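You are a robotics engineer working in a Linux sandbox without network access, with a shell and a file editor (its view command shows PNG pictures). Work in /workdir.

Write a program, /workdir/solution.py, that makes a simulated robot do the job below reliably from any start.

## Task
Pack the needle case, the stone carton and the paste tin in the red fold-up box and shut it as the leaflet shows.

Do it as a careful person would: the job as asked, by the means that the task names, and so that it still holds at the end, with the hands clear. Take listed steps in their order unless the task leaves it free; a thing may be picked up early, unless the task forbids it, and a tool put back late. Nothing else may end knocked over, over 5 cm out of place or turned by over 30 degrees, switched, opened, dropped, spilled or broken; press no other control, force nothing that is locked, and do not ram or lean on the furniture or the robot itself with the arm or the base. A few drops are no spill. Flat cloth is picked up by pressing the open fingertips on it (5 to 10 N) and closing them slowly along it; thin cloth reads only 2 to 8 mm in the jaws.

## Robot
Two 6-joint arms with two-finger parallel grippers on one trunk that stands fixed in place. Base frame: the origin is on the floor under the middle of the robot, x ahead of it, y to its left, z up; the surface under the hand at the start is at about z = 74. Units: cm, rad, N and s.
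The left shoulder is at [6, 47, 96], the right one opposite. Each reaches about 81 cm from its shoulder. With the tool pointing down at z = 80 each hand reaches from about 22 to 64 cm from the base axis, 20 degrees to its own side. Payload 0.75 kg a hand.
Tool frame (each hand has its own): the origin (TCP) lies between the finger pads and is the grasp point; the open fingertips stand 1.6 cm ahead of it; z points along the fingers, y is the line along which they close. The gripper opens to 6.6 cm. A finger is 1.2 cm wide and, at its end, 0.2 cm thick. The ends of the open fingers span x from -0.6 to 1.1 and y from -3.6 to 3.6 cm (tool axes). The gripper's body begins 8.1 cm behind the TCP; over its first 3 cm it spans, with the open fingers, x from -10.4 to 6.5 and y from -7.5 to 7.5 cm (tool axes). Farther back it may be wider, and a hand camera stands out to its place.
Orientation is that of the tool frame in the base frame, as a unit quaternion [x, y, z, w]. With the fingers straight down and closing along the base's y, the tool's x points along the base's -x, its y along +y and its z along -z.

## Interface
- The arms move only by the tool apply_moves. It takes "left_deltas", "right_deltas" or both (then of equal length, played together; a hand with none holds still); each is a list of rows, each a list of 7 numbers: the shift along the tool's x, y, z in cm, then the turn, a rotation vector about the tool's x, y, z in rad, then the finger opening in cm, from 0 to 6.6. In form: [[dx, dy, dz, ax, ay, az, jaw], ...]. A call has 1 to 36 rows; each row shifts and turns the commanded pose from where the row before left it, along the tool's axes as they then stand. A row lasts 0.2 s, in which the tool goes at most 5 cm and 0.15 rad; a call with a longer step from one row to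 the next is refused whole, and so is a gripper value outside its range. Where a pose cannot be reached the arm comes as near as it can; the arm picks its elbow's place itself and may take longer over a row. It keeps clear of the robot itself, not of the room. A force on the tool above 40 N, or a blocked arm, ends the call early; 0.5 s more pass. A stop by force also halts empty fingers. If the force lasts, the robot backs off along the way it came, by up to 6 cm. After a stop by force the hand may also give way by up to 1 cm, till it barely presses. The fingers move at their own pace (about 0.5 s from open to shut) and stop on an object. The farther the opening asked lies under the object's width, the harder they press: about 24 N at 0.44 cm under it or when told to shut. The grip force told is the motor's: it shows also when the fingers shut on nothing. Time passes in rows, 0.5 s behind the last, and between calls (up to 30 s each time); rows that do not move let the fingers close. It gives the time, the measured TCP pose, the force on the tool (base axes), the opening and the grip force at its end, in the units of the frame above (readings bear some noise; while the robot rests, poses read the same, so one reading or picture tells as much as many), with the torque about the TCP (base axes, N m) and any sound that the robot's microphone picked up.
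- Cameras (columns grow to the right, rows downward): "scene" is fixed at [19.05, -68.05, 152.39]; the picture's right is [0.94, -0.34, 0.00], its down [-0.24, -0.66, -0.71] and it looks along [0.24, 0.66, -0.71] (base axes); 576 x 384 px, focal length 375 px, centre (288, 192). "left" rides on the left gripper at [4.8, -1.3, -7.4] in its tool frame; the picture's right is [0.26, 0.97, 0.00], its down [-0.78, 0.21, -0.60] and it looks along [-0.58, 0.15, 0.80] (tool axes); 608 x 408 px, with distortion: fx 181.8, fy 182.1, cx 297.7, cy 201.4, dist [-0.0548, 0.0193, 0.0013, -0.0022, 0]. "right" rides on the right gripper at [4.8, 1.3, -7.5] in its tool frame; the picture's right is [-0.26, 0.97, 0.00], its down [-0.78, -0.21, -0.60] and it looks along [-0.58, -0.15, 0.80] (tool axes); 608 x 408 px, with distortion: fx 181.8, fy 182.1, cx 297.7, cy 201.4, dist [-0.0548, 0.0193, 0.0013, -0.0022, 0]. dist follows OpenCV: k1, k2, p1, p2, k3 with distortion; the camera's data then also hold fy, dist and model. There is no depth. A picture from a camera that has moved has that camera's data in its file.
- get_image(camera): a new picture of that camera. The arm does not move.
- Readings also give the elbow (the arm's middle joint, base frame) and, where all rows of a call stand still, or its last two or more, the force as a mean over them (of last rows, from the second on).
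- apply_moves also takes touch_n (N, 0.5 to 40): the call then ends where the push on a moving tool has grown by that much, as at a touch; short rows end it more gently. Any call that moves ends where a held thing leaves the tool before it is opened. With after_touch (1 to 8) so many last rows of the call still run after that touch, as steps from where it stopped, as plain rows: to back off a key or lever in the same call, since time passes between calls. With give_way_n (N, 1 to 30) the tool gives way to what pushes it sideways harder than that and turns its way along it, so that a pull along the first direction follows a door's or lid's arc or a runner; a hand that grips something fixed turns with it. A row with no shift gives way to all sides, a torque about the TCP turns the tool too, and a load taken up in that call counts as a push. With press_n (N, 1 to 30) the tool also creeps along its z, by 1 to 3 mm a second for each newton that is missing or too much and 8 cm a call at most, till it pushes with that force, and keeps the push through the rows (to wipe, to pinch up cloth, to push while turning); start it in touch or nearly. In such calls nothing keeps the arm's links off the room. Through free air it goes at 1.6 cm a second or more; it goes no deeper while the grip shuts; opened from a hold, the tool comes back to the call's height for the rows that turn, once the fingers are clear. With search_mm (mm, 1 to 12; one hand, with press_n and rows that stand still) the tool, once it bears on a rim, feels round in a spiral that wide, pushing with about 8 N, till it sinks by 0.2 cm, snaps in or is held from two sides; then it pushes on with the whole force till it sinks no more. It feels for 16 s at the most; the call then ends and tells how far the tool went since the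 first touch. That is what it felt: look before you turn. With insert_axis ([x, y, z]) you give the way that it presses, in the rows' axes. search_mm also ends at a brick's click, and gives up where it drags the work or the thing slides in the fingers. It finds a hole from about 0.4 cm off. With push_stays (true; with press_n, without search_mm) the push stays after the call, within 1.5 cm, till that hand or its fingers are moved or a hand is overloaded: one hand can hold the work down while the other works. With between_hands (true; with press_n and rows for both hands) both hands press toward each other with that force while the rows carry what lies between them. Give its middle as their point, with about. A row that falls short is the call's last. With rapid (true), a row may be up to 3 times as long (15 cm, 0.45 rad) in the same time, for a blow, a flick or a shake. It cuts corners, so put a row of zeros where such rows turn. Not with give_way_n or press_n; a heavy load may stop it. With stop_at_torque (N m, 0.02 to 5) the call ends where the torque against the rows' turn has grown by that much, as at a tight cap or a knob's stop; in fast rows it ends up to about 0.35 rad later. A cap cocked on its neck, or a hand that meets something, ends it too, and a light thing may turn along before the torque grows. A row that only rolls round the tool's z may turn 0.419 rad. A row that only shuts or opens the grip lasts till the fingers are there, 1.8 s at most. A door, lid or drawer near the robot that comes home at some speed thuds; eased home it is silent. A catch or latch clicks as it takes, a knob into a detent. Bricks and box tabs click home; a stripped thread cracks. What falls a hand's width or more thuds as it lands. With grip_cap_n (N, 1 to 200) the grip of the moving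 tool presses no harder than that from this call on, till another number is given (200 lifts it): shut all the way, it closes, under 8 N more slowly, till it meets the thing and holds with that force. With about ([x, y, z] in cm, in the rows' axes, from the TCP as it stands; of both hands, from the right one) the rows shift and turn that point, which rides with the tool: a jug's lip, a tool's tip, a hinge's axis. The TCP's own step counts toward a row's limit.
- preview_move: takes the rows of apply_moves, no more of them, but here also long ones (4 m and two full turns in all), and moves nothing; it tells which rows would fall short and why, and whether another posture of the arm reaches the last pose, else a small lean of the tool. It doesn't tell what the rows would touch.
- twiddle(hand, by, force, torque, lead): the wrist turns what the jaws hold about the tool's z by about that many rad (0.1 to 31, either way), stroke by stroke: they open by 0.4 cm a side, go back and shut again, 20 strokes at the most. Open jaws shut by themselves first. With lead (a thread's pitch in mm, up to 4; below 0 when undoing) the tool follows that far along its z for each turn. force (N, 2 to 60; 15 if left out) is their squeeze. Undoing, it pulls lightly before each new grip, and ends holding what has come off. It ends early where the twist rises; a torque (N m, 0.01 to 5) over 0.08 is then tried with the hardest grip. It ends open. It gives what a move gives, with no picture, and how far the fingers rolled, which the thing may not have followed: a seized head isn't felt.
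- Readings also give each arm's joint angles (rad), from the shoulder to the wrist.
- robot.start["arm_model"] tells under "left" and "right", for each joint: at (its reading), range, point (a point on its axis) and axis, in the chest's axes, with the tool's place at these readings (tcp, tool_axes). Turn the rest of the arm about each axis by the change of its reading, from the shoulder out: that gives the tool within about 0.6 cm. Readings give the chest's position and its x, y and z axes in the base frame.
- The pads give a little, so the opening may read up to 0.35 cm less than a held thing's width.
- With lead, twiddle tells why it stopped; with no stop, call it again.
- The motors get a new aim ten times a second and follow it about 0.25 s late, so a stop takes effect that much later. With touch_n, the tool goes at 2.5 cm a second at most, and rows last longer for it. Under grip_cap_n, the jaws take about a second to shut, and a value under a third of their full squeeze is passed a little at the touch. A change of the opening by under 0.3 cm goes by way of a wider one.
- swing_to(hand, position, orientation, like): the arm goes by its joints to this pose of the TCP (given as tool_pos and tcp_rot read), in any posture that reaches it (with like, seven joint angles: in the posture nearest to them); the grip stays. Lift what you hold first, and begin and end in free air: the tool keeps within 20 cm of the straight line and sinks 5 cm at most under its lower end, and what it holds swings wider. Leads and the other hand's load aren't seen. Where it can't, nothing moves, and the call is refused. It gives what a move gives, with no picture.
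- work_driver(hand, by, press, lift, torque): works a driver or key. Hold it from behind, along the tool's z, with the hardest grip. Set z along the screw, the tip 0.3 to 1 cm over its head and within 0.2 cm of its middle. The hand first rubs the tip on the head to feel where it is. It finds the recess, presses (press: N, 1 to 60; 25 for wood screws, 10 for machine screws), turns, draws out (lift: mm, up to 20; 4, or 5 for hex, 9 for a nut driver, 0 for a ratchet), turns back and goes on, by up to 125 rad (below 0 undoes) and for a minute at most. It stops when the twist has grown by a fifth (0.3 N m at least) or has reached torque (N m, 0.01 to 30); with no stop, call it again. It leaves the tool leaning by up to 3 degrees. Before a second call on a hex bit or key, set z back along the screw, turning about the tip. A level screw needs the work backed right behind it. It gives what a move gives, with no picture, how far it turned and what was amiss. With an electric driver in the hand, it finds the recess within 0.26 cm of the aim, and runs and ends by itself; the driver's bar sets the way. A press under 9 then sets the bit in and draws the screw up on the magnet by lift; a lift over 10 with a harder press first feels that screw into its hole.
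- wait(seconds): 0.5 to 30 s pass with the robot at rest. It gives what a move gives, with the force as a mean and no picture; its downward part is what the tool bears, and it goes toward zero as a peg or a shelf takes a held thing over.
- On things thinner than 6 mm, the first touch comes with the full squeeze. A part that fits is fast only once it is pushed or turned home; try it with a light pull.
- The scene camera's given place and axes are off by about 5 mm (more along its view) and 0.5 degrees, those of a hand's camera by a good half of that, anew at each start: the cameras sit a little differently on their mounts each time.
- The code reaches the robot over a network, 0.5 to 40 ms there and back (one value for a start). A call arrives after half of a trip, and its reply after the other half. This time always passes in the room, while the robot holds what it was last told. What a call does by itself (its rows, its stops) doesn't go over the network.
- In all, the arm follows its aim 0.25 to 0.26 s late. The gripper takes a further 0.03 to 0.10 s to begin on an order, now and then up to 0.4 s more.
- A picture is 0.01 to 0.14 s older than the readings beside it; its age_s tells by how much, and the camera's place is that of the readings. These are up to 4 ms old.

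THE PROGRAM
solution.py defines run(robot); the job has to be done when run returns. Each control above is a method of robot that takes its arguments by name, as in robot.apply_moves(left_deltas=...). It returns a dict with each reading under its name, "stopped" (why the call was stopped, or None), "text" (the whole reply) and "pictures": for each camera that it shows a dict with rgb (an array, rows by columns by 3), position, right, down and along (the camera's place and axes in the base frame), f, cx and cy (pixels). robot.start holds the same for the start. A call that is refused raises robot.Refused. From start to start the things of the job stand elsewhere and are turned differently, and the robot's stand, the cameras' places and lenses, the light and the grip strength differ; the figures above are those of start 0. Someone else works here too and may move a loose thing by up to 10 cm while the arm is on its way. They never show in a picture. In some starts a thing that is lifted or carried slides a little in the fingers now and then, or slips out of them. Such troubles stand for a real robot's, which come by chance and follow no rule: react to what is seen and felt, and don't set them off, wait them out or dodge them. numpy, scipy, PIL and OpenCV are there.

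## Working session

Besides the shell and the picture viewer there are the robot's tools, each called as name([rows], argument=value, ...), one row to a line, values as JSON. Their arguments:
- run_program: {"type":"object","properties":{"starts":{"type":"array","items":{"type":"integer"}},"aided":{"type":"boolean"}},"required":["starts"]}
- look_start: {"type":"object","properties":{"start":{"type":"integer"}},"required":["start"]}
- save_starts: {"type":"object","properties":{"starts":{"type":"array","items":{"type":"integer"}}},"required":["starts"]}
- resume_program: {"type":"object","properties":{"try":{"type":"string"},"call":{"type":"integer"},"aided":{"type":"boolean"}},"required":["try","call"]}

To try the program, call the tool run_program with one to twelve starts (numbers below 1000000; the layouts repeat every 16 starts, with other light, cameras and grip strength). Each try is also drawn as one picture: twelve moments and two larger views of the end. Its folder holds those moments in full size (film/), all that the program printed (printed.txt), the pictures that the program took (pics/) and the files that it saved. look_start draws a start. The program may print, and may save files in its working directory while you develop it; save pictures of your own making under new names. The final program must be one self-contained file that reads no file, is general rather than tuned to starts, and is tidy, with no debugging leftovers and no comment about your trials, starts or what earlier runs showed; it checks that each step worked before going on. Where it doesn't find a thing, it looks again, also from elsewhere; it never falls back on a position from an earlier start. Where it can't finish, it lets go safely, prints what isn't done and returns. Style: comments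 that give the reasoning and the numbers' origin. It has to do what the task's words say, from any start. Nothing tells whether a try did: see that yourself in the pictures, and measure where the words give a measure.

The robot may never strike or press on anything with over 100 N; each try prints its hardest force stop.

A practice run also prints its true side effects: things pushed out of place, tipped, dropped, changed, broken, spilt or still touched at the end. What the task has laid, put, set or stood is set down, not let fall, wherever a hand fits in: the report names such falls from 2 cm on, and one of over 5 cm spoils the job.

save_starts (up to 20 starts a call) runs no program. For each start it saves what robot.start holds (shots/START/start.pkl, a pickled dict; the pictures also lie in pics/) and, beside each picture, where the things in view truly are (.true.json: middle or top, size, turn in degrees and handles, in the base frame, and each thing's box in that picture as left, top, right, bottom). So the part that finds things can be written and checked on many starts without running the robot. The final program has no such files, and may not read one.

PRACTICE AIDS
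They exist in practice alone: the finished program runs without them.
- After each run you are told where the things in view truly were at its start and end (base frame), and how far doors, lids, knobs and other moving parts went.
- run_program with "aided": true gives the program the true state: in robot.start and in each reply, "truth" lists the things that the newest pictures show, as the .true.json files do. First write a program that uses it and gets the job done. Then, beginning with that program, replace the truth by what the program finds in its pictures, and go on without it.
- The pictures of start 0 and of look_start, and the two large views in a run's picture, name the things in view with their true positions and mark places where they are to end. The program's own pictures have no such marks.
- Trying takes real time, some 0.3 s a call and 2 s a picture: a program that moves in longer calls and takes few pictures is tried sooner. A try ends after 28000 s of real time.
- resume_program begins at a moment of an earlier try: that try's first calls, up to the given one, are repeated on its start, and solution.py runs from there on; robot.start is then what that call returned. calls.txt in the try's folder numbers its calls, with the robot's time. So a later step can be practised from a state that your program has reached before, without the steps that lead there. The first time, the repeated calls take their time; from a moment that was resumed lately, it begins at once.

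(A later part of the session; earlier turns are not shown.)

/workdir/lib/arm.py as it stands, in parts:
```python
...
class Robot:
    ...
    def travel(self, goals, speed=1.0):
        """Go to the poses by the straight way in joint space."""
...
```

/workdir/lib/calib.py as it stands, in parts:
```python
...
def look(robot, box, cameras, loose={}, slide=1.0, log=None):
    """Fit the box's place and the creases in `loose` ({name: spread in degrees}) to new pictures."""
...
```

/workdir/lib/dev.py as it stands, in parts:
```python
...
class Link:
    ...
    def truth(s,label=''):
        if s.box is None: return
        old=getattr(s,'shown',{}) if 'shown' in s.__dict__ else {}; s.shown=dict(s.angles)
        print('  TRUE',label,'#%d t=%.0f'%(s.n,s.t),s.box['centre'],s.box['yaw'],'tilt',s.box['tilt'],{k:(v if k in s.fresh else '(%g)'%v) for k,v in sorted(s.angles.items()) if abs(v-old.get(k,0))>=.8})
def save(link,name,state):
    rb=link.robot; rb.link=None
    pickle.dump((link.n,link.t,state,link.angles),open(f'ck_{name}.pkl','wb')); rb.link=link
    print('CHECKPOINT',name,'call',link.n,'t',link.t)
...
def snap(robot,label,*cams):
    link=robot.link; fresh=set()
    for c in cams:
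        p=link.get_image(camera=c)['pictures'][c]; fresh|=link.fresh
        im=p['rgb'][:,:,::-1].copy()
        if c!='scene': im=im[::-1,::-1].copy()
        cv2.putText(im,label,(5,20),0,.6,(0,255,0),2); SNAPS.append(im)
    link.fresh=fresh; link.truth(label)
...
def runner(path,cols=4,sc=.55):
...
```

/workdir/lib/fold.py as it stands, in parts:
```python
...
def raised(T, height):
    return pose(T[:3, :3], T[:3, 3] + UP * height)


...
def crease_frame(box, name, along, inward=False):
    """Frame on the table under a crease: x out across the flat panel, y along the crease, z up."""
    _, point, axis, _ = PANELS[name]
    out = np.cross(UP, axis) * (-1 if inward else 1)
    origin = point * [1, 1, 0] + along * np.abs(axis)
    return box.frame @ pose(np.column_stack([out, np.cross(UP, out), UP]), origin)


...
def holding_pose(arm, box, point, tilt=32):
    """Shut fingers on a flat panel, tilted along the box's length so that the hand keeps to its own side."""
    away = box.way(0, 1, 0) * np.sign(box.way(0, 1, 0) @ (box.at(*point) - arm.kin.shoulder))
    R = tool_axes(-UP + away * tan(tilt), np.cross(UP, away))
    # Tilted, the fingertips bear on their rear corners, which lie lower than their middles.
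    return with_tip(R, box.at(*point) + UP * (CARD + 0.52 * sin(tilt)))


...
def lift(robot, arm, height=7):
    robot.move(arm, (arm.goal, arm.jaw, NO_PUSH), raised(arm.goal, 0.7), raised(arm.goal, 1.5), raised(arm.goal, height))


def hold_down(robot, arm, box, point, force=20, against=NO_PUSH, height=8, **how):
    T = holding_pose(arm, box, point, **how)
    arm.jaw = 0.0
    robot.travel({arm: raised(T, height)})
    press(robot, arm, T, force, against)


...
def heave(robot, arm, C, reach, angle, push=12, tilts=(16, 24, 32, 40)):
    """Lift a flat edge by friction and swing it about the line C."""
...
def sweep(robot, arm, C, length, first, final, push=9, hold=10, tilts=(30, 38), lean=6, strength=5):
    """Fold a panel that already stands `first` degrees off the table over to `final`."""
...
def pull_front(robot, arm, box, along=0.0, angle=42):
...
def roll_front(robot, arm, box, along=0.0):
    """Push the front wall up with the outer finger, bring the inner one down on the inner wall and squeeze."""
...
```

```bash
cd /workdir; cat lib/vis.py; cat lib/calib.py
```

```text
from kin import *


class Picture:
    """One picture, freed of lens distortion; `place` is the camera's pose in the base frame."""

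    def __init__(self, data):
        axes = np.column_stack([data["right"], data["down"], data["along"]])
        u, _, vt = np.linalg.svd(axes)
        self.place = pose(u @ vt, data["position"])
        self.focal = vec(data["f"], data.get("fy", data["f"]))
        self.centre = vec(data["cx"], data["cy"]) - 0.5
        self.rgb = np.ascontiguousarray(data["rgb"])
        if "dist" in data:
            lens = np.array([[self.focal[0], 0, self.centre[0]], [0, self.focal[1], self.centre[1]], [0, 0, 1]])
            self.rgb = cv2.undistort(self.rgb, lens, np.asarray(data["dist"], float))
        self.size = vec(self.rgb.shape[1], self.rgb.shape[0])
        smooth = cv2.GaussianBlur(self.rgb.astype(np.float32), (0, 0), 0.6)
        r, g, b = cv2.split(smooth)
        white = np.percentile(g, 90)
        self.red = np.clip(((r - np.maximum(g, b)) / (r + 0.12 * white) - 0.16) / 0.18, 0, 1)
        self.light = np.clip((g / white - 0.22) / 0.15, 0, 1) * (1 - self.red)
        self.green = g / white
        self.shade = np.log(r + 0.1 * white)

    def pixels(self, points):
        """Pixels of points that are given in the camera's frame."""
        return points[..., :2] / np.maximum(points[..., 2:], 1e-3) * self.focal + self.centre

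    def project(self, points, place=None):
        return self.pixels(carry(inverse(self.place if place is None else place), points))

    def rays(self, pixels):
        """Directions in the camera's frame, one unit deep."""
        pixels = np.asarray(pixels, float).reshape(-1, 2)
        return np.column_stack([(pixels - self.centre) / self.focal, np.ones(len(pixels))])

    def on_level(self, pixels, z, place=None):
        place = self.place if place is None else place
        rays = self.rays(pixels) @ place[:3, :3].T
        return place[:3, 3] + rays * ((z - place[2, 3]) / rays[:, 2])[:, None]

    def inside(self, pixels, border=3):
        return np.all((pixels > border) & (pixels < self.size - 1 - border), axis=-1)


def sample(image, pixels):
    pixels = pixels.astype(np.float32)
    return cv2.remap(image, pixels[..., 0], pixels[..., 1], cv2.INTER_LINEAR)


# The blank in its own frame: x across, y from the front wall to the lid, z up from the table.
CARD = 0.3
SIDE_X, WALL_Y, EAR_Y, WALL = 9.14, 8.66, 8.31, 4.8
TOP_Y, INNER_Y, LID_Y, FLAP_Y, WING_X = -13.45, -14.15, 13.47, 29.75, 8.68


def _both_halves(half):
    return half + [(-x, y) for x, y in reversed(half)]


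def _panels():
    panels = {
        "base": (None, (0, 0), (1, 0), _both_halves([(SIDE_X, -WALL_Y), (SIDE_X, WALL_Y)])),
        "front": ("base", (0, -WALL_Y), (-1, 0), _both_halves([(9.15, TOP_Y), (9.15, -WALL_Y)])),
        "top": ("front", (0, TOP_Y), (-1, 0), _both_halves([(9.0, INNER_Y), (9.0, TOP_Y)])),
        "inner": ("top", (0, INNER_Y), (-1, 0), _both_halves(
            [(3.3, -18.8), (3.5, -19.1), (6.7, -19.1), (6.9, -18.8), (8.6, -18.8), (8.8, INNER_Y)])),
        "back": ("base", (0, WALL_Y), (1, 0), _both_halves([(9.1, WALL_Y), (9.1, LID_Y)])),
        "lid": ("back", (0, LID_Y), (1, 0), _both_halves([(WING_X, LID_Y), (WING_X, FLAP_Y)])),
        "flap": ("lid", (0, FLAP_Y), (1, 0), _both_halves([(8.2, FLAP_Y), (7.05, 33.6)])),
    }
    for s, sign in ((1, "+"), (-1, "-")):
        def half(points):
            return [(s * x, y) for x, y in points][::s]
        panels["side" + sign] = ("base", (s * SIDE_X, 0), (0, -s), half(
            [(SIDE_X, -EAR_Y), (13.97, -EAR_Y), (13.97, EAR_Y), (SIDE_X, EAR_Y)]))
        panels["front ear" + sign] = ("side" + sign, (0, -EAR_Y), (-1, 0), half(
            [(9.45, -14.2), (12.8, -14.2), (13.8, -12.3), (13.8, -EAR_Y), (9.45, -EAR_Y)]))
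        panels["back ear" + sign] = ("side" + sign, (0, EAR_Y), (1, 0), half(
            [(9.45, EAR_Y), (13.8, EAR_Y), (13.8, 11.9), (12.7, 13.8), (9.45, 13.8)]))
        panels["wing" + sign] = ("lid", (s * WING_X, 0), (0, -s), half(
            [(WING_X, 14.0), (9.9, 14.6), (11.2, 16.0), (12.75, 18.5), (12.75, 27.5), (WING_X, 28.9)]))
    return {name: (parent, vec(*point, CARD / 2), vec(*axis, 0), np.array(outline, float))
            for name, (parent, point, axis, outline) in panels.items()}


PANELS = _panels()
HINGES = [name for name in PANELS if name != "base"]


def panel_poses(angles):
    """Where each panel's flat coordinates lie in the box's frame."""
    poses = {"base": np.eye(4)}
    for name in HINGES:
        parent, point, axis, _ = PANELS[name]
        poses[name] = poses[parent] @ hinged(point, axis, angles.get(name, 0.0))
    return poses


def lying(x, y, yaw):
    return pose(about(UP, yaw), (x, y, TABLE_Z))


NAMES = list(PANELS)
SLOTS = [np.array([(a, -8.12), (b, -8.12), (b, -7.76), (a, -7.76)])[::-1] for a, b in ((3.3, 6.9), (-6.9, -3.3))]
GRID, CORNER = 0.02, vec(-15, -20)


def _flat_map():
    """The blank as a raster of panel numbers, for quick ray tests."""
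    labels = np.full((int(55 / GRID), int(30 / GRID)), 255, np.uint8)
    shapes = [(i, PANELS[name][3]) for i, name in enumerate(NAMES)] + [(255, slot) for slot in SLOTS]
    for number, outline in shapes:
        cv2.fillPoly(labels, [np.round((outline - CORNER) / GRID).astype(np.int32)], number)
    return labels


def _rim_points(step=0.5):
    """Points along both faces' outlines: panel number, place, direction and outward normal."""
    rows = []
    shapes = [(i, PANELS[name][3]) for i, name in enumerate(NAMES)] + [(0, slot) for slot in SLOTS]
    for number, outline in shapes:
        for a, b in zip(outline, np.roll(outline, -1, 0)):
            n = int(np.ceil(np.linalg.norm(b - a) / step))
            t = unit(b - a)
            for share in (np.arange(n) + 0.5) / n:
                rows += [[number, *(a + share * (b - a)), z, *t, 0, t[1], -t[0], 0] for z in (0, CARD)]
    rows = np.array(rows)
    return rows[:, 0].astype(int), rows[:, 1:4], rows[:, 4:7], rows[:, 7:10]


FLAT_MAP = _flat_map()
RIM_PANEL, RIM_POINT, RIM_ALONG, RIM_OUT = _rim_points()


def cast(frames, rays):
    """First panel on each ray and its depth; `frames` are the panels' poses in the camera's frame."""
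    first, depth = np.full(len(rays), -1), np.full(len(rays), np.inf)
    for number, T in enumerate(frames):
        eye, d = -T[:3, 3] @ T[:3, :3], rays @ T[:3, :3]
        for z in (0.0, CARD / 2, CARD):
            t = (z - eye[2]) / np.where(np.abs(d[:, 2]) < 1e-9, 1e-9, d[:, 2])
            cell = np.clip((eye[:2] + t[:, None] * d[:, :2] - CORNER) / GRID + 0.5, 0,
                           vec(*FLAT_MAP.shape[::-1]) - 1).astype(int)
            hit = (FLAT_MAP[cell[:, 1], cell[:, 0]] == number) & (t > 0) & (t < depth)
            first[hit], depth[hit] = number, t[hit]
    return first, depth


def frames_of(box_in_camera, angles):
    poses = panel_poses(angles)
    return np.array([box_in_camera @ poses[name] for name in NAMES])


def placed(frames, panel, points):
    return np.einsum("nij,nj->ni", frames[panel, :3, :3], points) + frames[panel, :3, 3]


def visible_rim(picture, frames):
    """Rim points that make an edge in the picture, their outward normals, and which stand against no card."""
    P = placed(frames, RIM_PANEL, RIM_POINT)
    uv = picture.pixels(P)
    keep = np.flatnonzero((P[:, 2] > 1.5) & picture.inside(uv))
    P, uv, panel = P[keep], uv[keep], RIM_PANEL[keep]
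    along = picture.pixels(placed(frames, panel, RIM_POINT[keep] + 0.05 * RIM_ALONG[keep])) - uv
    length = np.linalg.norm(along, axis=1) + 1e-9
    normal = np.column_stack([along[:, 1], -along[:, 0]]) / length[:, None]
    # Outward is away from the middle of the card's thickness, a little way in from the rim.
    core = RIM_POINT[keep] * [1, 1, 0] + [0, 0, CARD / 2] - CARD / 2 * RIM_OUT[keep]
    core = picture.pixels(placed(frames, panel, core)) - uv
    normal *= -np.sign(np.sum(core * normal, axis=1))[:, None]
    _, own = cast(frames, picture.rays(uv - 0.3 * normal))
    beyond, depth = cast(frames, picture.rays(uv + 1.2 * normal))
    seen = np.abs(own - P[:, 2]) < 0.25 + 0.03 * P[:, 2]
    alone = beyond < 0
    facing = np.abs(np.sum(frames[panel, :3, 2] * frames[beyond, :3, 2], axis=1))
    against = ~alone & (beyond != panel) & (facing < 0.9) & (depth > P[:, 2] + 0.8)
    good = seen & (alone | against)
    # Far stretches of the rim crowd into few pixels and count for less.
    return keep[good], uv[good], normal[good], alone[good], np.minimum(1, 10 * length[good] / 4)


def find_edges(picture, uv, normal, alone, reach):
    """How far along each normal the picture's edge lies, and how clear it is (0 to 1)."""
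    steps = np.arange(-reach - 3, reach + 4, dtype=float)
    line = uv[:, None] + steps[None, :, None] * normal[:, None]
    red, light = sample(picture.red, line), sample(picture.light, line)
    green, shade = sample(picture.green, line), sample(picture.shade, line)
    n = len(steps)
    inner, middle, outer = slice(0, n - 4), slice(2, n - 2), slice(4, n)
    rise = (green[:, 3:n - 1] - green[:, 1:n - 3])
    free = np.maximum(rise, 0) * red[:, inner] * np.maximum(light[:, outer], light[:, 3:n - 1]) / 0.2
    step = np.abs(shade[:, 3:n - 1] - shade[:, 1:n - 3]) * red[:, inner] * red[:, middle] * red[:, outer] / 0.12
    strength = np.where(alone[:, None], free, step)
    peaks = (strength[:, 1:-1] >= strength[:, :-2]) & (strength[:, 1:-1] >= strength[:, 2:])
    offsets = steps[3:n - 3]
    score = np.minimum(strength[:, 1:-1], 1) * peaks * (1 - 0.5 * (offsets / (reach + 1)) ** 2)
    best = np.argmax(score, axis=1)
    rows = np.arange(len(uv))
    curve = np.where(alone[:, None], rise, step)
    a, b, c = (curve[rows, best + k] for k in range(3))
    fine = np.clip(0.5 * (a - c) / np.minimum(a - 2 * b + c, -1e-6), -0.7, 0.7)
    clear = np.minimum(strength[rows, best + 1], 1) * peaks[rows, best]
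    return offsets[best] + fine, np.where(clear > 0.3, clear, 0)


def fit_edges(pictures, frames_for, start, spread, reaches=(24, 16, 10, 6, 4, 3, 2), prior=None):
    """Fit the numbers x so that the box's rim, as frames_for(x) places it, lies on the pictures' edges."""
    x = np.array(start, float)
    spread = np.asarray(spread, float)
    prior = x.copy() if prior is None else np.asarray(prior, float)
    weight_of_prior = np.diag(spread ** -2.0) if spread.ndim == 1 else np.linalg.inv(spread)
    H, matched = weight_of_prior, 0.0
    for reach in reaches:
        now = frames_for(x)
        moved = [frames_for(x + 1e-3 * e) for e in np.eye(len(x))]
        J, miss, weight = [np.zeros((0, len(x)))], [np.zeros(0)], [np.zeros(0)]
        for k, picture in enumerate(pictures):
            index, uv, normal, alone, share = visible_rim(picture, now[k])
            if len(index) == 0:
                continue
            offset, clear = find_edges(picture, uv, normal, alone, reach)
            shifts = [picture.pixels(placed(m[k], RIM_PANEL[index], RIM_POINT[index])) - uv for m in moved]
            J.append(np.einsum("pni,ni->np", np.array(shifts), normal) / 1e-3)
            miss.append(offset)
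            weight.append(clear * share * np.where(alone, 1.0, 0.4))
        J, miss, weight = np.vstack(J), np.concatenate(miss), np.concatenate(weight)
        scale = max(0.7, reach / 3.5)
        change = np.zeros(len(x))
        for _ in range(5):
            rest = miss - J @ change
            # Neighbouring points err alike, so each counts as if it were 2.5 times less sure.
            w = weight / (1 + (rest / scale) ** 2) ** 1.5 / (2.5 * scale) ** 2
            H = J.T @ (w[:, None] * J) + weight_of_prior
            change = np.linalg.solve(H, J.T @ (w * miss) + weight_of_prior @ (prior - x))
        x += change
        matched = float(np.sum(weight * np.exp(-0.5 * (miss - J @ change) ** 2)))
    return x, np.linalg.inv(H), matched
from arm import *
from scipy.optimize import least_squares


def nudged(T, x):
    """T shifted by x[:3] (cm) and turned by x[3:] (degrees) along its own axes."""
    return T @ pose(turn(np.radians(x[3:6])), x[:3])


def difference(A, B):
    D = inverse(A) @ B
    return np.r_[D[:3, 3], np.degrees(turn_vector(D[:3, :3]))]


def top_view(picture, image, z, place=None, cell=0.5):
    """`image` as seen from above on the level z; rows run along x from 0, columns along y from -70."""
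    x, y = np.meshgrid(np.arange(0, 90, cell), np.arange(-70, 70, cell), indexing="ij")
    P = carry(inverse(picture.place if place is None else place), np.stack([x, y, np.full_like(x, z)], -1))
    return sample(image, np.where(P[..., 2:] > 1, np.clip(picture.pixels(P), -9, 9999), -9))


def find_flat_blank(views):
    """Best place (x, y, yaw) of the flat blank in [(picture, place), ...] and the share of it that shows red."""
    red = sum(top_view(p, p.red, TABLE_Z + CARD, place) for p, place in views)
    light = sum(top_view(p, p.light, TABLE_Z + CARD, place) for p, place in views)
    evidence = np.pad((red - light) / np.maximum(1, red + light), 76).astype(np.float32)
    best = (-np.inf,)
    for yaw in range(0, 360, 4):
        shape = np.zeros((153, 153), np.uint8)
        for _, _, _, outline in PANELS.values():
            corners = outline @ about(UP, yaw)[:2, :2].T / 0.5 + 76
            cv2.fillPoly(shape, [np.round(corners[:, ::-1] * 8).astype(np.int32)], 1, shift=3)
        template = 2.0 * shape - cv2.dilate(shape, np.ones((9, 9), np.uint8))
        score = cv2.matchTemplate(evidence, template.astype(np.float32), cv2.TM_CCORR)
        i, j = np.unravel_index(np.argmax(score), score.shape)
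        if score[i, j] > best[0]:
            seen = np.sum(np.maximum(evidence[i:i + 153, j:j + 153], 0) * shape) / shape.sum()
            best = (score[i, j], vec(0.5 * i, 0.5 * j - 70, yaw), seen)
    return best[1:]


def camera_over_blank(picture, guess, doubt):
    """The camera's pose in the flat blank's frame, its covariance and the number of matched rim points."""
    def frames_for(x):
        return [frames_of(inverse(nudged(guess, x)), {})]
    starts = [np.zeros(6)]
    if doubt > 1:
        starts += [np.r_[0, 0, 0, a, b, c] for a in (-6, 0, 6) for b in (-6, 0, 6) for c in (-5, 5)]
    spread = [2, 2, 2, 6, 6, 6]
    fits = [fit_edges([picture], frames_for, x, spread, (24, 16, 10, 6, 3), prior=np.zeros(6)) for x in starts]
    x = max(fits, key=lambda fit: fit[2])[0]
    x, covariance, matched = fit_edges([picture], frames_for, x, spread, (4, 3, 2), prior=np.zeros(6))
    return nudged(guess, x), covariance, matched


def finger_corners(arm):
    """Per open finger: a point up its front edge, the tip's two corners and a point up its back edge."""
    return [np.array([(1.1, y * (1.22 if y * arm.side < 0 else 1.21), 0.3), (0.89, y, 1.6),
                      (-0.14, y, 1.6), (-0.84, y * 1.075, 0.3)]) for y in (-3.3, 3.3)]


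def see_fingertips(arm, pictures):
    """Pixels of the four tip corners. The fingers are what stays dark in all pictures of the hand's camera."""
    bright = np.percentile([np.exp(p.shade) for p in pictures], 75, axis=0).astype(np.float32)
    shifts = np.array([(a, b) for a in range(-22, 23) for b in range(-22, 23)], float)
    steps = np.arange(-5, 5.01, 0.25)

    def along_edges(corners):
        for a, b in zip(corners, corners[1:]):
            normal = unit(vec(b[1] - a[1], a[0] - b[0]))
            normal *= np.sign(((a + b) / 2 - corners.mean(axis=0)) @ normal)
            yield a + np.linspace(0.18, 0.85, 12)[:, None] * (b - a), normal

    found = []
    for finger in finger_corners(arm):
        corners = pictures[0].project(finger, arm.mount)
        score = sum(np.minimum(np.log(sample(bright, P + shifts[:, None] + 2.5 * n) /
                                      sample(bright, P + shifts[:, None] - 2.5 * n)), 0.8).sum(axis=1)
                    for P, n in along_edges(corners))
        corners = corners + shifts[np.argmax(score)]
        for _ in range(3):
            lines = []
            for P, n in along_edges(corners):
                profile = sample(bright, P[:, None] + steps[None, :, None] * n)
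                rise = profile[:, 6:] - profile[:, :-6]
                rise = np.maximum(rise - 0.5 * rise.max(axis=1, keepdims=True), 0)
                edge = P + ((rise @ steps[3:-3]) / (rise.sum(axis=1) + 1e-9))[:, None] * n
                dx, dy, x, y = cv2.fitLine(edge.astype(np.float32), cv2.DIST_HUBER, 0, 0.01, 0.01).ravel()
                lines.append(vec(dy, -dx, dx * y - dy * x))
            for k in (0, 1):
                crossing = np.cross(lines[k], lines[k + 1])
                corners[[3 * k, 1 + k]] += crossing[:2] / crossing[2] - corners[1 + k]
        found.append(corners[1:3])
    return np.vstack(found)


def solve_calibration(arms, sightings, tips, blank):
    """Joint offsets, camera mounts and the blank's place from {arm: [(joints, camera in blank, covariance)]}."""
    def misses(x):
        box, out = lying(*x[:3]), [(x[:3] - blank) / [1, 1, 0.7]]
        for arm, own in zip(arms, x[3:].reshape(-1, 12)):
            mount = nudged(arm.mount, own[6:])
            out.append(own / [1.5, 1.5, 1.5, 5, 3, 5, 0.25, 0.25, 0.25, 0.4, 0.4, 0.4])
            for joints, camera, covariance in sightings[arm]:
                d = difference(camera, inverse(box) @ arm.kin.forward(joints + np.radians(own[:6])) @ mount)
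                out.append(np.linalg.solve(np.linalg.cholesky(covariance + np.diag([0.06] * 3 + [0.2] * 3) ** 2), d))
            if arm in tips:
                picture, pixels = tips[arm]
                out.append((picture.project(np.vstack([f[1:3] for f in finger_corners(arm)]), mount) - pixels).ravel() / 0.7)
        return np.concatenate(out)
    fit = least_squares(misses, np.r_[blank, np.zeros(12 * len(arms))], loss="soft_l1", f_scale=2.0)
    return fit.x[:3], fit.x[3:].reshape(-1, 12), fit.fun


def viewpoints(arm, middle):
    """Reachable poses that show the blank from well apart in all three wrist joints."""
    out = unit((middle - arm.kin.shoulder) * [1, 1, 0])
    across = np.cross(UP, out)
    poses = []
    for swerve, roll, height, tilt in ((0, 0, 24, 15), (28, -55, 20, 20), (-25, 10, 17, 32), (-20, 75, 22, 10), (10, -110, 15, 30), (5, 30, 13, 10)):
        along = unit(-UP + out * np.tan(np.radians(tilt)) + across * arm.side * np.tan(np.radians(swerve)))
        R = tool_axes(along, across) @ about(UP, roll * arm.side)
        gaze = R @ vec(-0.12, 0, 1)
        T = pose(R, middle + gaze * height / gaze[2])
        for _ in range(40):
            if arm.margin(T) > 0.2 and T[0, 3] > 27:
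                poses.append(T)
                break
            T = pose(R, T[:3, 3] + (vec(1, 0, 0) if T[0, 3] <= 27 else -out))
    return poses


def parked(arm):
    return pose(tool_axes(-UP, vec(0.6 * arm.side, 1, 0)), (34, 38 * arm.side, 100))


def calibrate(robot, log=None):
    for arm in robot.arms:
        robot.swing(arm, parked(arm))
    scene = robot.picture("scene")
    blank, seen = find_flat_blank([(scene, scene.place)])
    blank = fit_edges([scene], lambda x: [frames_of(inverse(scene.place) @ lying(*x), {})], blank, [2, 2, 4], (8, 5, 3))[0]
    sightings, tips = {arm: [] for arm in robot.arms}, {}
    for arm in robot.arms:
        pictures, own, seen_at = [], np.zeros(12), blank
        for T in viewpoints(arm, carry(lying(*blank), (0, 3, 0))):
            robot.travel({arm: T})
            picture = robot.picture(arm.name)
            guess = inverse(lying(*seen_at)) @ arm.kin.forward(arm.joints + np.radians(own[:6])) @ nudged(arm.mount, own[6:])
            camera, covariance, matched = camera_over_blank(picture, guess, 2 if len(pictures) < 2 else 0)
            print(arm.name, round(matched), difference(guess, camera))
            if log is not None:
                log.append((picture, frames_of(inverse(camera), {})))
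            pictures.append(picture)
            sightings[arm].append((arm.joints, camera, covariance))
            seen_at, (own,), _ = solve_calibration([arm], sightings, {}, blank)
        tips[arm] = pictures[0], see_fingertips(arm, pictures)
        robot.travel({arm: parked(arm)})
    blank, found, misses = solve_calibration(robot.arms, sightings, tips, blank)
    for arm, own in zip(robot.arms, found):
        motor = arm.motor_joints(arm.goal)
        arm.offsets, arm.mount = np.radians(own[:6]), nudged(arm.mount, own[6:])
        arm.goal = arm.kin.forward(motor + arm.offsets)
    guess = inverse(lying(*blank)) @ scene.place
    robot.scene_place = lying(*blank) @ nudged(guess, fit_edges(
        [scene], lambda x: [frames_of(inverse(nudged(guess, x)), {})], np.zeros(6), [0.7, 0.7, 1.2, 0.6, 0.6, 0.6], (8, 5, 3, 2))[0])
    print(blank, found, np.sqrt(np.mean(misses ** 2)), np.abs(misses).max())
    return blank


class Box:
    """What is known of the box: its place (x, y, yaw) and the angle of each crease."""

    def __init__(self, place):
        self.place, self.angles = np.array(place, float), dict.fromkeys(HINGES, 0.0)

    @property
    def frame(self):
        return lying(*self.place)

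    def at(self, *point):
        return carry(self.frame, point)

    def way(self, *direction):
        return self.frame[:3, :3] @ np.array(direction, float)

    def on(self, panel, *point):
        return carry(self.frame @ panel_poses(self.angles)[panel], point)


def look(robot, box, cameras, loose={}, slide=1.0, log=None):
    """Fit the box's place and the creases in `loose` ({name: spread in degrees}) to new pictures."""
    pictures = [robot.picture(getattr(c, "name", c)) for c in cameras]
    places = [robot.scene_place if c == "scene" else c.camera for c in cameras]
    names = list(loose)

    def frames_for(x):
        panels = frames_of(lying(*x[:3]), {**box.angles, **dict(zip(names, x[3:]))})
        return [inverse(nudged(place, own)) @ panels for place, own in zip(places, x[3 + len(names):].reshape(-1, 6))]
    start = np.r_[box.place, [box.angles[n] for n in names], np.zeros(6 * len(places))]
    spread = np.r_[slide, slide, 3 * slide, list(loose.values()), ([0.05] * 3 + [0.3] * 3) * len(places)]
    x, covariance, matched = fit_edges(pictures, frames_for, start, spread)
    box.place = x[:3]
    box.angles.update(zip(names, x[3:]))
    if log is not None:
        log += zip(pictures, frames_for(x))
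    return matched
```

```bash
cd /workdir; ls v runs/033_start9 runs/033_start9/film; cat runs/021_start9/solution.py; cat lib/dbg.py; cat mont.py; tail -40 runs/033_start9/printed.txt
```

```text
runs/033_start9:
calls.txt
ck_curl.pkl
ck_ears.pkl
ck_front.pkl
ck_pulled.pkl
ck_strip.pkl
film
film.png
log.pkl
pics
printed.txt
solution.py

runs/033_start9/film:
00_319s.png
01_338s.png
02_359s.png
03_382s.png
04_404s.png
05_426s.png
06_452s.png
07_476s.png
08_493s.png
09_522s.png
10_550s.png
11_550s.png

v:
a.png
b.png
r0.png
s0.png
import sys; sys.path.insert(0,'/workdir/lib')
from fold import *
import dev
def pry2(robot, arm, box, name, along, cap=13, force=15, drop=0.45, top=30, inside=1.2, speed=2.5):
    C = crease_frame(box, name, along)
    out, length = C[:3, 0], FLAP_LENGTH[name.rstrip("+-")]
    sense = facing(arm, C, out)
    shut = length + inside
    wide = min(OPEN, shut + 0.7)
    def P(C, roll, jaw):
        R = about(-C[:3, 1], roll) @ tool_axes(-UP, sense * C[:3, 0])
        return with_tip(R, carry(C, (-inside, 0, CARD + 0.1)), -sense, jaw)
    def rep(s): print("  ", name, s, "in", dev.tip(arm, C, -sense), "out", dev.tip(arm, C, sense), arm.width, C[:3,:3].T@arm.force, robot.link.last[arm.name + "_finger_force"], C[:3,1]@robot.link.last[arm.name + "_moment"])
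    level = -np.degrees(drop / shut)
    robot.travel({arm: raised(P(C, level, wide), 7)})
    robot.move(arm, (raised(P(C, level, wide), 3), wide), grip_cap_n=cap)
    look(robot, box, [arm])
    C = crease_frame(box, name, along)
    T = P(C, level, wide)
    robot.move(arm, raised(T, 0.6), T, (T, wide, -UP * force), T, speed=4); rep("down")
    T = P(C, level, shut)
    robot.move(arm, (T, shut - 1.5), T, T, T, T, T); rep("shut")
    for part in np.split(np.linspace(0.1, 1, 9), 3):
        robot.move(arm, *[(P(C, level + s * (top - level), shut), arm.jaw, -UP * (force + 4 * s)) for s in part], speed=speed); rep(round(part[-1],2))
    dev.snap(robot, name + " pried", arm.name)
    T = arm.goal
    robot.move(arm, (raised(T, 0.3), arm.jaw, NO_PUSH))
    robot.move(arm, (raised(T, 0.6), OPEN), raised(T, 0.6), raised(P(C, top / 2, shut), 3), raised(P(C, 0, shut), 6), grip_cap_n=200)
def run(r):
    link,(robot,box)=dev.load(r,'018_start9/ck_drag.pkl'); robot.link=link; link.robot=robot
    L,R=robot.arms
    pry2(robot,L,box,'side+',-5)
    pry2(robot,L,box,'side-',-5,drop=.6)
    robot.travel({L:parked(L)})
    pry2(robot,R,box,'wing+',23,inside=1.8)
    pry2(robot,R,box,'wing-',23,inside=1.8,drop=.6)
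    pry2(robot,R,box,'flap',0,inside=2,drop=.52)
    dev.snap(robot,'end','scene')
    dev.finish(link,3,.6)
from vis import *
import pickle
np.set_printoptions(precision=2,suppress=True,linewidth=200)
def rd(r,h): return pose(Rotation.from_quat(r[h+'_tcp_rot']).as_matrix(),r[h+'_tool_pos'])
def overlay(p,frames,label='',sc=1):
    im=cv2.resize(p.rgb[:,:,::-1],None,fx=sc,fy=sc,interpolation=cv2.INTER_CUBIC)
    idx,uv,n,alone,sh=visible_rim(p,frames)
    if len(idx):
        off,clear=find_edges(p,uv,n,alone,3)
        for q,a,o,c in zip(uv,alone,off,clear):
            col=((0,255,0) if a else (255,255,0)) if c>0 and abs(o)<1.2 else (255,0,255)
            cv2.circle(im,tuple(np.round(((q+.5)*sc-.5)*8).astype(int)),8,col,-1,cv2.LINE_AA,3)
    cv2.putText(im,label,(5,im.shape[0]-8),0,.55,(0,255,255),2)
    return im
def sheet(ims,cols,out='/workdir/v/a.png',sc=1):
    H=max(i.shape[0] for i in ims);W=max(i.shape[1] for i in ims)
    ims=[np.pad(i,((0,H-i.shape[0]),(0,W-i.shape[1]),(0,0))) for i in ims]
    while len(ims)%cols: ims.append(np.zeros_like(ims[0]))
    im=np.vstack([np.hstack(ims[i:i+cols]) for i in range(0,len(ims),cols)])
    cv2.imwrite(out,im if sc==1 else cv2.resize(im,None,fx=sc,fy=sc,interpolation=cv2.INTER_AREA))
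import sys, cv2, numpy as np
# usage: mont.py out cols scale files...
out,cols,sc=sys.argv[1],int(sys.argv[2]),float(sys.argv[3])
ims=[]
for f in sys.argv[4:]:
    im=cv2.imread(f)
    if '_left' in f or '_right' in f: im=im[::-1,::-1].copy()
    im=cv2.resize(im,None,fx=sc,fy=sc,interpolation=cv2.INTER_CUBIC if sc>1 else cv2.INTER_AREA)
    cv2.putText(im,f.split('/')[-1][:-4],(5,18),0,0.6,(0,255,0),2); ims.append(im)
H=max(i.shape[0] for i in ims);W=max(i.shape[1] for i in ims)
ims=[np.pad(i,((0,H-i.shape[0]),(0,W-i.shape[1]),(0,0))) for i in ims]
while len(ims)%cols: ims.append(np.zeros_like(ims[0]))
cv2.imwrite(out,np.vstack([np.hstack(ims[i:i+cols]) for i in range(0,len(ims),cols)]))
  TRUE back ear- #200 t=467 [39.1, 1.6, 74.1] -179.0 tilt 0 {'back ear-': 154.5, 'side-': 78.7}
[ 39.3    1.99 181.31]
  TRUE  #203 t=472 [39.1, 1.6, 74.1] -179.0 tilt 0 {'back ear-': 91.6}
CHECKPOINT ears call 203 t 471.6
tilt 0
   edge [ 5.18 -0.16  0.34] 6.6 [ 7.68  3.42 -0.3 ]
   down [5.3  0.05 0.09] 6.6 [ 2.21 -4.05 14.3 ]
   top [1.81 0.37 4.55] 6.6 [5.02 5.39 2.1 ]
  TRUE top #214 t=493 [38.5, 1.3, 74.1] 179.0 tilt 0 {'inner': 0.9, 'side+': 92.1}
[ 39.09   1.66 180.  ] 16.730769332848077 -1.9999868794888727
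  TRUE  #216 t=496 [38.5, 1.3, 74.1] 179.0 tilt 0 {}
CHECKPOINT strip call 216 t 495.8
tilt 0
   edge [ 5.35 -0.15  0.4 ] 6.6 [6.1 4.3 1.1]
   over [-3.53  0.17  2.06] 3.23 [4.9 4.9 3.1]
  TRUE held #222 t=516 [38.4, 1.4, 74.1] 179.0 tilt 0 {}
[ 38.75   1.75 179.05] 80.0 -1.9999868794888727
  TRUE  #224 t=518 [38.4, 1.4, 74.1] 179.0 tilt 0 {}
CHECKPOINT curl call 224 t 517.9
   [225 t=521.6] ['stopped in row 16 (left hand): the force on the tool passed its limit at 40 N (the readings are from after the stop); the commanded pose is now the measured one']
STOP stopped in row 16 (left hand): the force on the tool passed its limit at 40 N (the readings are from after the stop); the commanded pose is now the measured one []
   [226 t=522.8] ['stopped in row 4 (left hand): the force on the tool passed its limit at 47 N (the readings are from after the stop); the commanded pose is now the measured one']
STOP stopped in row 4 (left hand): the force on the tool passed its limit at 47 N (the readings are from after the stop); the commanded pose is now the measured one []
   pulled [6.35 3.06 4.93] 3.99 [0.15 0.53 3.79]
  TRUE pulled #228 t=526 [38.4, 1.4, 74.1] 179.0 tilt 0 {}
[ 38.6    1.66 179.64] 20.492477397601395 0.7
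  TRUE  #230 t=530 [38.4, 1.4, 74.1] 179.0 tilt 0 {}
CHECKPOINT pulled call 230 t 529.5
   up [-0.27  0.47  3.49] 6.6 [4.77 4.53 2.2 ]
  TRUE up #234 t=537 [38.4, 1.4, 74.2] 179.0 tilt 0 {'top': -0.2}
   a [-0.32  0.59  2.55] 4.39 [5.97 5.34 1.7 ]
  TRUE a #236 t=540 [38.4, 1.4, 74.2] 179.0 tilt 0 {}
   b [-0.88  0.    2.97] 3.6 [7.57 5.35 1.1 ]
  TRUE b #238 t=541 [38.4, 1.4, 74.2] 179.0 tilt 0 {}
   c [-0.52  0.2   0.98] 2.01 [7.16 6.64 1.1 ]
  TRUE c #240 t=542 [38.4, 1.4, 74.2] 179.0 tilt 0 {}
   home [0.05 0.4  0.3 ] 0.63 [-8.37 -5.7   1.96]
  TRUE home #242 t=544 [38.4, 1.5, 74.1] 179.0 tilt 0 {'back ear+': 88.1}
  TRUE end #245 t=550 [38.3, 0.8, 74.1] 179.0 tilt 0 {'side+': 84.8}
CHECKPOINT front call 245 t 550.1
```

View /workdir/start0/pics/000_scene.png

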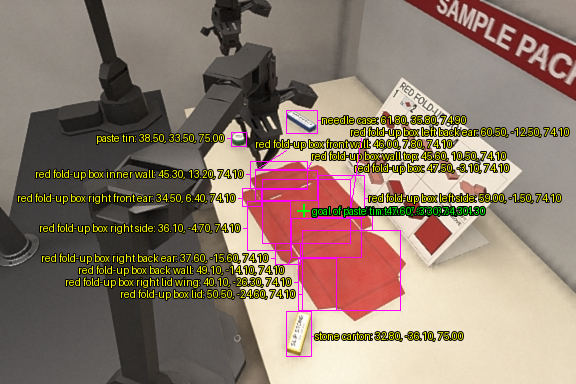

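```bash
cd /workdir; grep -l "inner" runs/0{1,2}*/solution.py; for r in 019 020 022 023; do echo == $r; tail -22 runs/${r}_start9/solution.py | cut -c1-200 | tail -14; grep -n "inner\|flap" runs/${r}_start9/printed.txt | cut -c1-260 | head -24; done; grep -n "flap" runs/021_start9/printed.txt | cut -c1-250
```

```text
runs/018_start9/solution.py
runs/019_start9/solution.py
runs/020_start9/solution.py
runs/022_start9/solution.py
runs/025_start9/solution.py
== 019
    for a in (10,20,30):
        r=np.radians(a)
        robot.move(arm,(P((length-.1)*np.cos(r),h+length*np.sin(r)),OPEN,-out*side+UP*4),speed=3);rep(a)
        dev.snap(robot,name+' %d'%a,arm.name)
    robot.move(arm,(P(length+1,3),OPEN,NO_PUSH),P(length+1,8))
def run(r):
    link,(robot,box)=dev.load(r,'018_start9/ck_drag.pkl'); robot.link=link; link.robot=robot
    L,R=robot.arms
    robot.travel({L:parked(L)})
    T=holding_pose(R,box.at(3,6,0),30)
    robot.travel({R:raised(T,7)}); press(robot,R,T,22)
    wedge(robot,L,box,'side+',-5.5,20,18,8)
    wedge(robot,L,box,'inner',0,30,20,8)
    dev.finish(link,4,.6)
22:   inner touch [5.84 0.31 0.23] 6.6 [ 6.1  10.68 11.7 ]
23:   inner down [5.84 0.33 0.19] 6.4 [ 4.11  0.15 32.9 ]
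26:   inner in [5.87 0.38 0.15] 6.6 [2.88 2.   6.3 ]
27:  TRUE inner in #58 t=111 [39.3, 8.0, 74.1] -179.0 tilt 0 {}
29:   inner unload [3.65 0.18 0.61] 6.6 [2.02 3.33 2.8 ]
31:   inner 10 [3.51 0.19 1.47] 6.6 [ 0.43  0.78 -4.4 ]
32:  TRUE inner 10 #61 t=114 [39.3, 8.0, 74.1] -179.0 tilt 0 {}
34:   inner 20 [3.32 0.17 2.07] 6.6 [ 0.67 -0.73 -5.3 ]
35:  TRUE inner 20 #63 t=114 [39.3, 8.0, 74.1] -179.0 tilt 0 {}
37:   inner 30 [3.08 0.19 2.89] 6.6 [ 0.51  0.18 -4.4 ]
38:  TRUE inner 30 #65 t=115 [39.3, 8.0, 74.1] -179.0 tilt 0 {}
== 020
        r=np.radians(a)
        robot.move(arm,(P((length-.1)*np.cos(r),h+length*np.sin(r)),OPEN,-out*side+UP*4),speed=3);rep(a)
        dev.snap(robot,name+' %d'%a,arm.name)
    robot.move(arm,(P(length+1,3),OPEN,NO_PUSH),P(length+1,8))
def run(r):
    link,(robot,box)=dev.load(r,'018_start9/ck_drag.pkl'); robot.link=link; link.robot=robot
    L,R=robot.arms
    robot.travel({L:parked(L)})
    T=holding_pose(R,box.at(3,6,0),30)
    robot.travel({R:raised(T,7)}); press(robot,R,T,22)
    wedge(robot,L,box,'inner',0,15,12,6)
    wedge(robot,L,box,'inner',0,30,12,6)
    wedge(robot,L,box,'inner',0,45,12,6)
    dev.finish(link,4,.6)
1:   inner touch [5.56 0.32 0.16] 6.6 [ 2.22  0.52 12.7 ]
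2:   inner down [5.54 0.28 0.16] 6.5 [ 0.21  0.19 21.8 ]
3:   inner in [4.49 0.07 0.18] 6.6 [11.46  6.88  5.  ]
4:  TRUE inner in #45 t=98 [39.3, 8.0, 74.1] -179.0 tilt 0 {}
5:   inner unload [ 4.45 -0.18  0.19] 6.6 [ 5.35  1.3  -2.4 ]
6:   inner 12 [ 4.35 -0.21  1.13] 6.6 [ 4.39 -0.36 -4.8 ]
7:  TRUE inner 12 #48 t=100 [39.3, 7.9, 74.1] -179.0 tilt 0 {'front': 3.6, 'inner': 1.7, 'top': 2.1}
8:   inner 30 [ 3.28 -0.25  2.83] 6.6 [-0.55 -1.48 -5.3 ]
9:  TRUE inner 30 #50 t=102 [39.3, 7.9, 74.1] -179.0 tilt 0 {}
10:   inner touch [5.86 0.21 0.18] 6.57 [ 9.51 11.06 18.1 ]
11:   inner down [5.9  0.12 0.2 ] 6.44 [ 4.54  3.64 25.2 ]
14:   inner in [5.87 0.13 0.22] 6.6 [1.78 2.14 5.2 ]
15:  TRUE inner in #56 t=109 [39.3, 7.9, 74.1] -179.0 tilt 0 {}
17:   inner unload [ 4.41 -0.17  0.23] 6.6 [8.93 3.27 9.1 ]
19:   inner 12 [ 4.18 -0.08  1.19] 6.6 [ 5.52 -2.2  -5.2 ]
20:  TRUE inner 12 #59 t=111 [39.4, 7.7, 74.2] -179.0 tilt 0 {'front': 4.2, 'inner': 1.8, 'top': 2.2}
22:   inner 30 [3.33 0.2  2.71] 6.6 [-0.02 -0.6  -4.8 ]
23:  TRUE inner 30 #61 t=112 [39.4, 7.6, 74.1] -179.0 tilt 0 {'inner': 1.2, 'top': 1.0}
27:   inner touch [ 5.82 -0.26  0.28] 6.53 [ 5.58  7.5  12.9 ]
29:   inner down [ 5.86 -0.35  0.29] 6.34 [-0.09 -2.5  22.7 ]
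32:   inner in [ 5.82 -0.26  0.28] 6.53 [1.39 2.45 4.9 ]
33:  TRUE inner in #67 t=120 [39.4, 7.6, 74.1] -179.0 tilt 0 {'inner': 1.1, 'top': 1.0}
35:   inner unload [ 4.36 -0.15  0.31] 6.6 [10.1   5.33 12.  ]
37:   inner 12 [3.82 0.02 1.35] 6.6 [ 1.42 -2.25 -6.6 ]
== 022
import sys; sys.path.insert(0,'/workdir/lib')
from fold import *
import dev
def run(r):
    link,(robot,box)=dev.load(r,'018_start9/ck_drag.pkl'); robot.link=link; link.robot=robot
    L,R=robot.arms
    fold_flat(robot,L,box,'inner',0,145,1.45)
    fold_flat(robot,L,box,'side-',-2,134,1.25)
    fold_flat(robot,L,box,'side+',-2,134,1.25)
    dev.save(link,'sides',(robot,box))
    dev.finish(link,4,.6)
1:   inner down in [-1.2  -0.28  0.31] out [ 5.36 -0.26  0.07] 6.57 [-1.46 -3.94 19.9 ] 0.0 0.52
2:   inner shut in [-1.16 -0.25  0.32] out [ 4.62 -0.18  0.13] 5.78 [ 3.14 -0.72 15.91] 9.6 0.36
3:   inner rolled in [-0.81 -0.22  0.45] out [ 3.03 -0.19  3.56] 4.95 [10.89  4.36 18.3 ] 1.6 0.36
4:  TRUE inner pried #43 t=92 [39.3, 7.6, 74.1] -178.0 tilt 0 {'inner': 17.7, 'top': 25.9}
5:   inner back in [-1.14 -0.17  0.37] out [ 5.38 -0.14  0.16] 6.53 [-3.59 -7.06  5.3 ] 0.0 0.14
6:   inner shut in [-0.88 -0.04  0.28] out [4.14 0.02 0.1 ] 5.02 [ 5.27  3.56 14.53] 5.0 0.37
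7:   inner rolled in [-0.93 -0.11  0.5 ] out [ 2.82 -0.08  3.58] 4.85 [10.41  7.28 18.5 ] 0.0 0.34
8:  TRUE inner pried #47 t=100 [39.2, 7.5, 74.1] -178.0 tilt 0 {'inner': 21.1, 'top': 30.1}
9:   inner back in [-1.29 -0.23  0.39] out [ 5.24 -0.2   0.18] 6.53 [-3.96 -6.24  6.2 ] 0.0 0.24
10:   inner shut in [-1.03 -0.03  0.35] out [4.09 0.06 0.18] 5.12 [ 1.8   1.36 12.73] 0.4 0.43
11:   inner rolled in [-1.01 -0.01  0.45] out [2.86 0.02 3.58] 4.98 [10.98  6.66 18.8 ] 3.8 0.33
12:  TRUE inner pried #51 t=107 [39.2, 7.6, 74.2] -178.0 tilt 0 {'inner': 18.3, 'top': 26.5}
13:   inner back in [-1.16 -0.19  0.41] out [ 5.4  -0.19  0.23] 6.57 [-1.82 -5.43  7.4 ] 0.1 0.24
14:   inner half in [-1.59 -0.35  0.38] out [ 3.22 -0.32  2.  ] 5.08 [12.17  6.41 22.3 ] 9.3 0.43
15:  TRUE inner half #54 t=111 [39.4, 6.9, 74.2] -178.0 tilt 0 {'inner': 9.8, 'top': 14.7}
18:   inner over in [-2.3  -0.67  0.67] out [ 0.5  -0.63  4.23] 4.52 [-6.98 -4.22  5.9 ] 4.5 -0.09
20:  TRUE inner over #58 t=122 [39.8, 5.8, 74.2] -178.0 tilt 0 {'inner': 35.6, 'top': 20.1}
23:  TRUE  #60 t=126 [39.4, 5.6, 74.2] -178.0 tilt 0 {'front': -1.1, 'inner': 11.4, 'top': 7.1}
32:  TRUE side- pried #67 t=138 [38.8, 5.7, 74.1] -177.0 tilt 0 {'inner': 11.6, 'top': 7.3}
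39:  TRUE side- pried #71 t=146 [38.4, 5.6, 74.1] -176.0 tilt 0 {'inner': 11.8, 'top': 7.5}
46:  TRUE side- pried #75 t=153 [38.2, 5.7, 74.1] -176.0 tilt 0 {'inner': 11.9, 'top': 7.6}
51:  TRUE side- half #78 t=157 [37.9, 5.6, 74.2] -176.0 tilt 0 {'inner': 11.9, 'top': 7.6}
55:  TRUE side- over #82 t=168 [38.4, 5.8, 74.2] -176.0 tilt 0 {'inner': 11.9, 'top': 7.7}
58:  TRUE  #84 t=172 [37.6, 5.4, 74.1] -176.0 tilt 0 {'inner': 12.0, 'top': 7.7}
== 023
def run(r):
    link,(robot,box)=dev.load(r,'018_start9/ck_drag.pkl'); robot.link=link; link.robot=robot
    L,R=robot.arms
    robot.travel({L:parked(L)})
    hold_down(robot,R,box,(3,5,0))
    sweep(robot,L,box,'side-',-5,134,tilt=12)
    robot.travel({L:parked(L)})
    lift(robot,R)
    hold_down(robot,R,box,(-3,5,0))
    sweep(robot,L,box,'side+',-5,134)
    robot.travel({L:parked(L)})
    lift(robot,R)
    dev.save(link,'sides',(robot,box))
    dev.finish(link,4,.6)
25:   flap down in [-1.99  0.1   0.71] out [4.58 0.08 0.13] 6.6 [ 0.62  0.37 33.6 ] 0.0 -1.2474385731228126
26:   flap shut in [-0.18  0.14  0.38] out [4.6  0.08 0.09] 4.79 [14.68 -9.61 27.86] 8.0 -0.7990649879225146
27:   flap 0.32 in [-0.53  0.24  0.38] out [3.7  0.21 0.89] 4.26 [10.02 -5.55 19.6 ] 0.0 0.4361420707834112
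28:   flap 0.66 in [-0.52  0.31  0.45] out [3.45 0.28 1.79] 4.19 [ 9.59 -6.02 20.8 ] 0.1 0.3716143867071305
29:   flap 1.0 in [-0.57  0.2   0.45] out [2.98 0.17 2.53] 4.12 [10.86 -6.59 22.3 ] 0.1 0.32383507155041685
30:  TRUE flap pried #90 t=168 [38.9, 8.1, 74.2] -177.0 tilt 0 {'side+': '(11.7)', 'wing+': 13.8, 'wing-': 1.4}
```

```bash
cd /workdir; cat > solution.py <<'E'
import sys; sys.path.insert(0,'/workdir/lib')
from fold import *
@dev.runner('033_start9/ck_ears.pkl',4,.5)
def run(link,robot,box,L,R):
    robot.travel({L:raised(holding_pose(L,box,(0,-18,0),15),9)})
    C=crease_frame(box,'top',0)
    hold_down(robot,R,box,(0,3,0),against=4*C[:3,0],height=9,tilt=34)
    look(robot,box,[L]); print(box.place); link.truth()
    C=crease_frame(box,'top',0)
    heave(robot,L,C,5.35,72,push=10,tilts=(0,8,16))
    box.angles['top']=15; box.angles['inner']=10
    look(robot,box,[L],{'top':10,'inner':5}); print(box.place,box.angles['top'],box.angles['inner']); link.truth()
    dev.save(link,'strip',(robot,box))
    if link.angles['top']+link.angles['inner']<8: return
    sweep(robot,L,crease_frame(box,'top',0),5.35,link.angles['top']+link.angles['inner'],150,push=4,tilts=(0,),lean=20,strength=2.5)
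    box.angles['top']=45; box.angles['inner']=40
    look(robot,box,[L],{'top':15,'inner':15}); print(box.place,box.angles['top'],box.angles['inner']); link.truth()
    box.angles.update(top=link.angles['top'],inner=link.angles['inner'])
    dev.save(link,'curl',(robot,box))
    if link.angles['top']+link.angles['inner']<50: return
    pull_front(robot,L,box,0)
    look(robot,box,[L],{'front':10,'top':10}); print(box.place,box.angles['front'],box.angles['top']); link.truth()
    box.angles.update(front=link.angles['front'])
    dev.save(link,'pulled',(robot,box))
    if link.angles['front']<8: return
    roll_front(robot,L,box,0)
    lift(robot,R,9)
    dev.snap(robot,'end','left')
    dev.save(link,'front',(robot,box))
E
```

```text
(no output)
```

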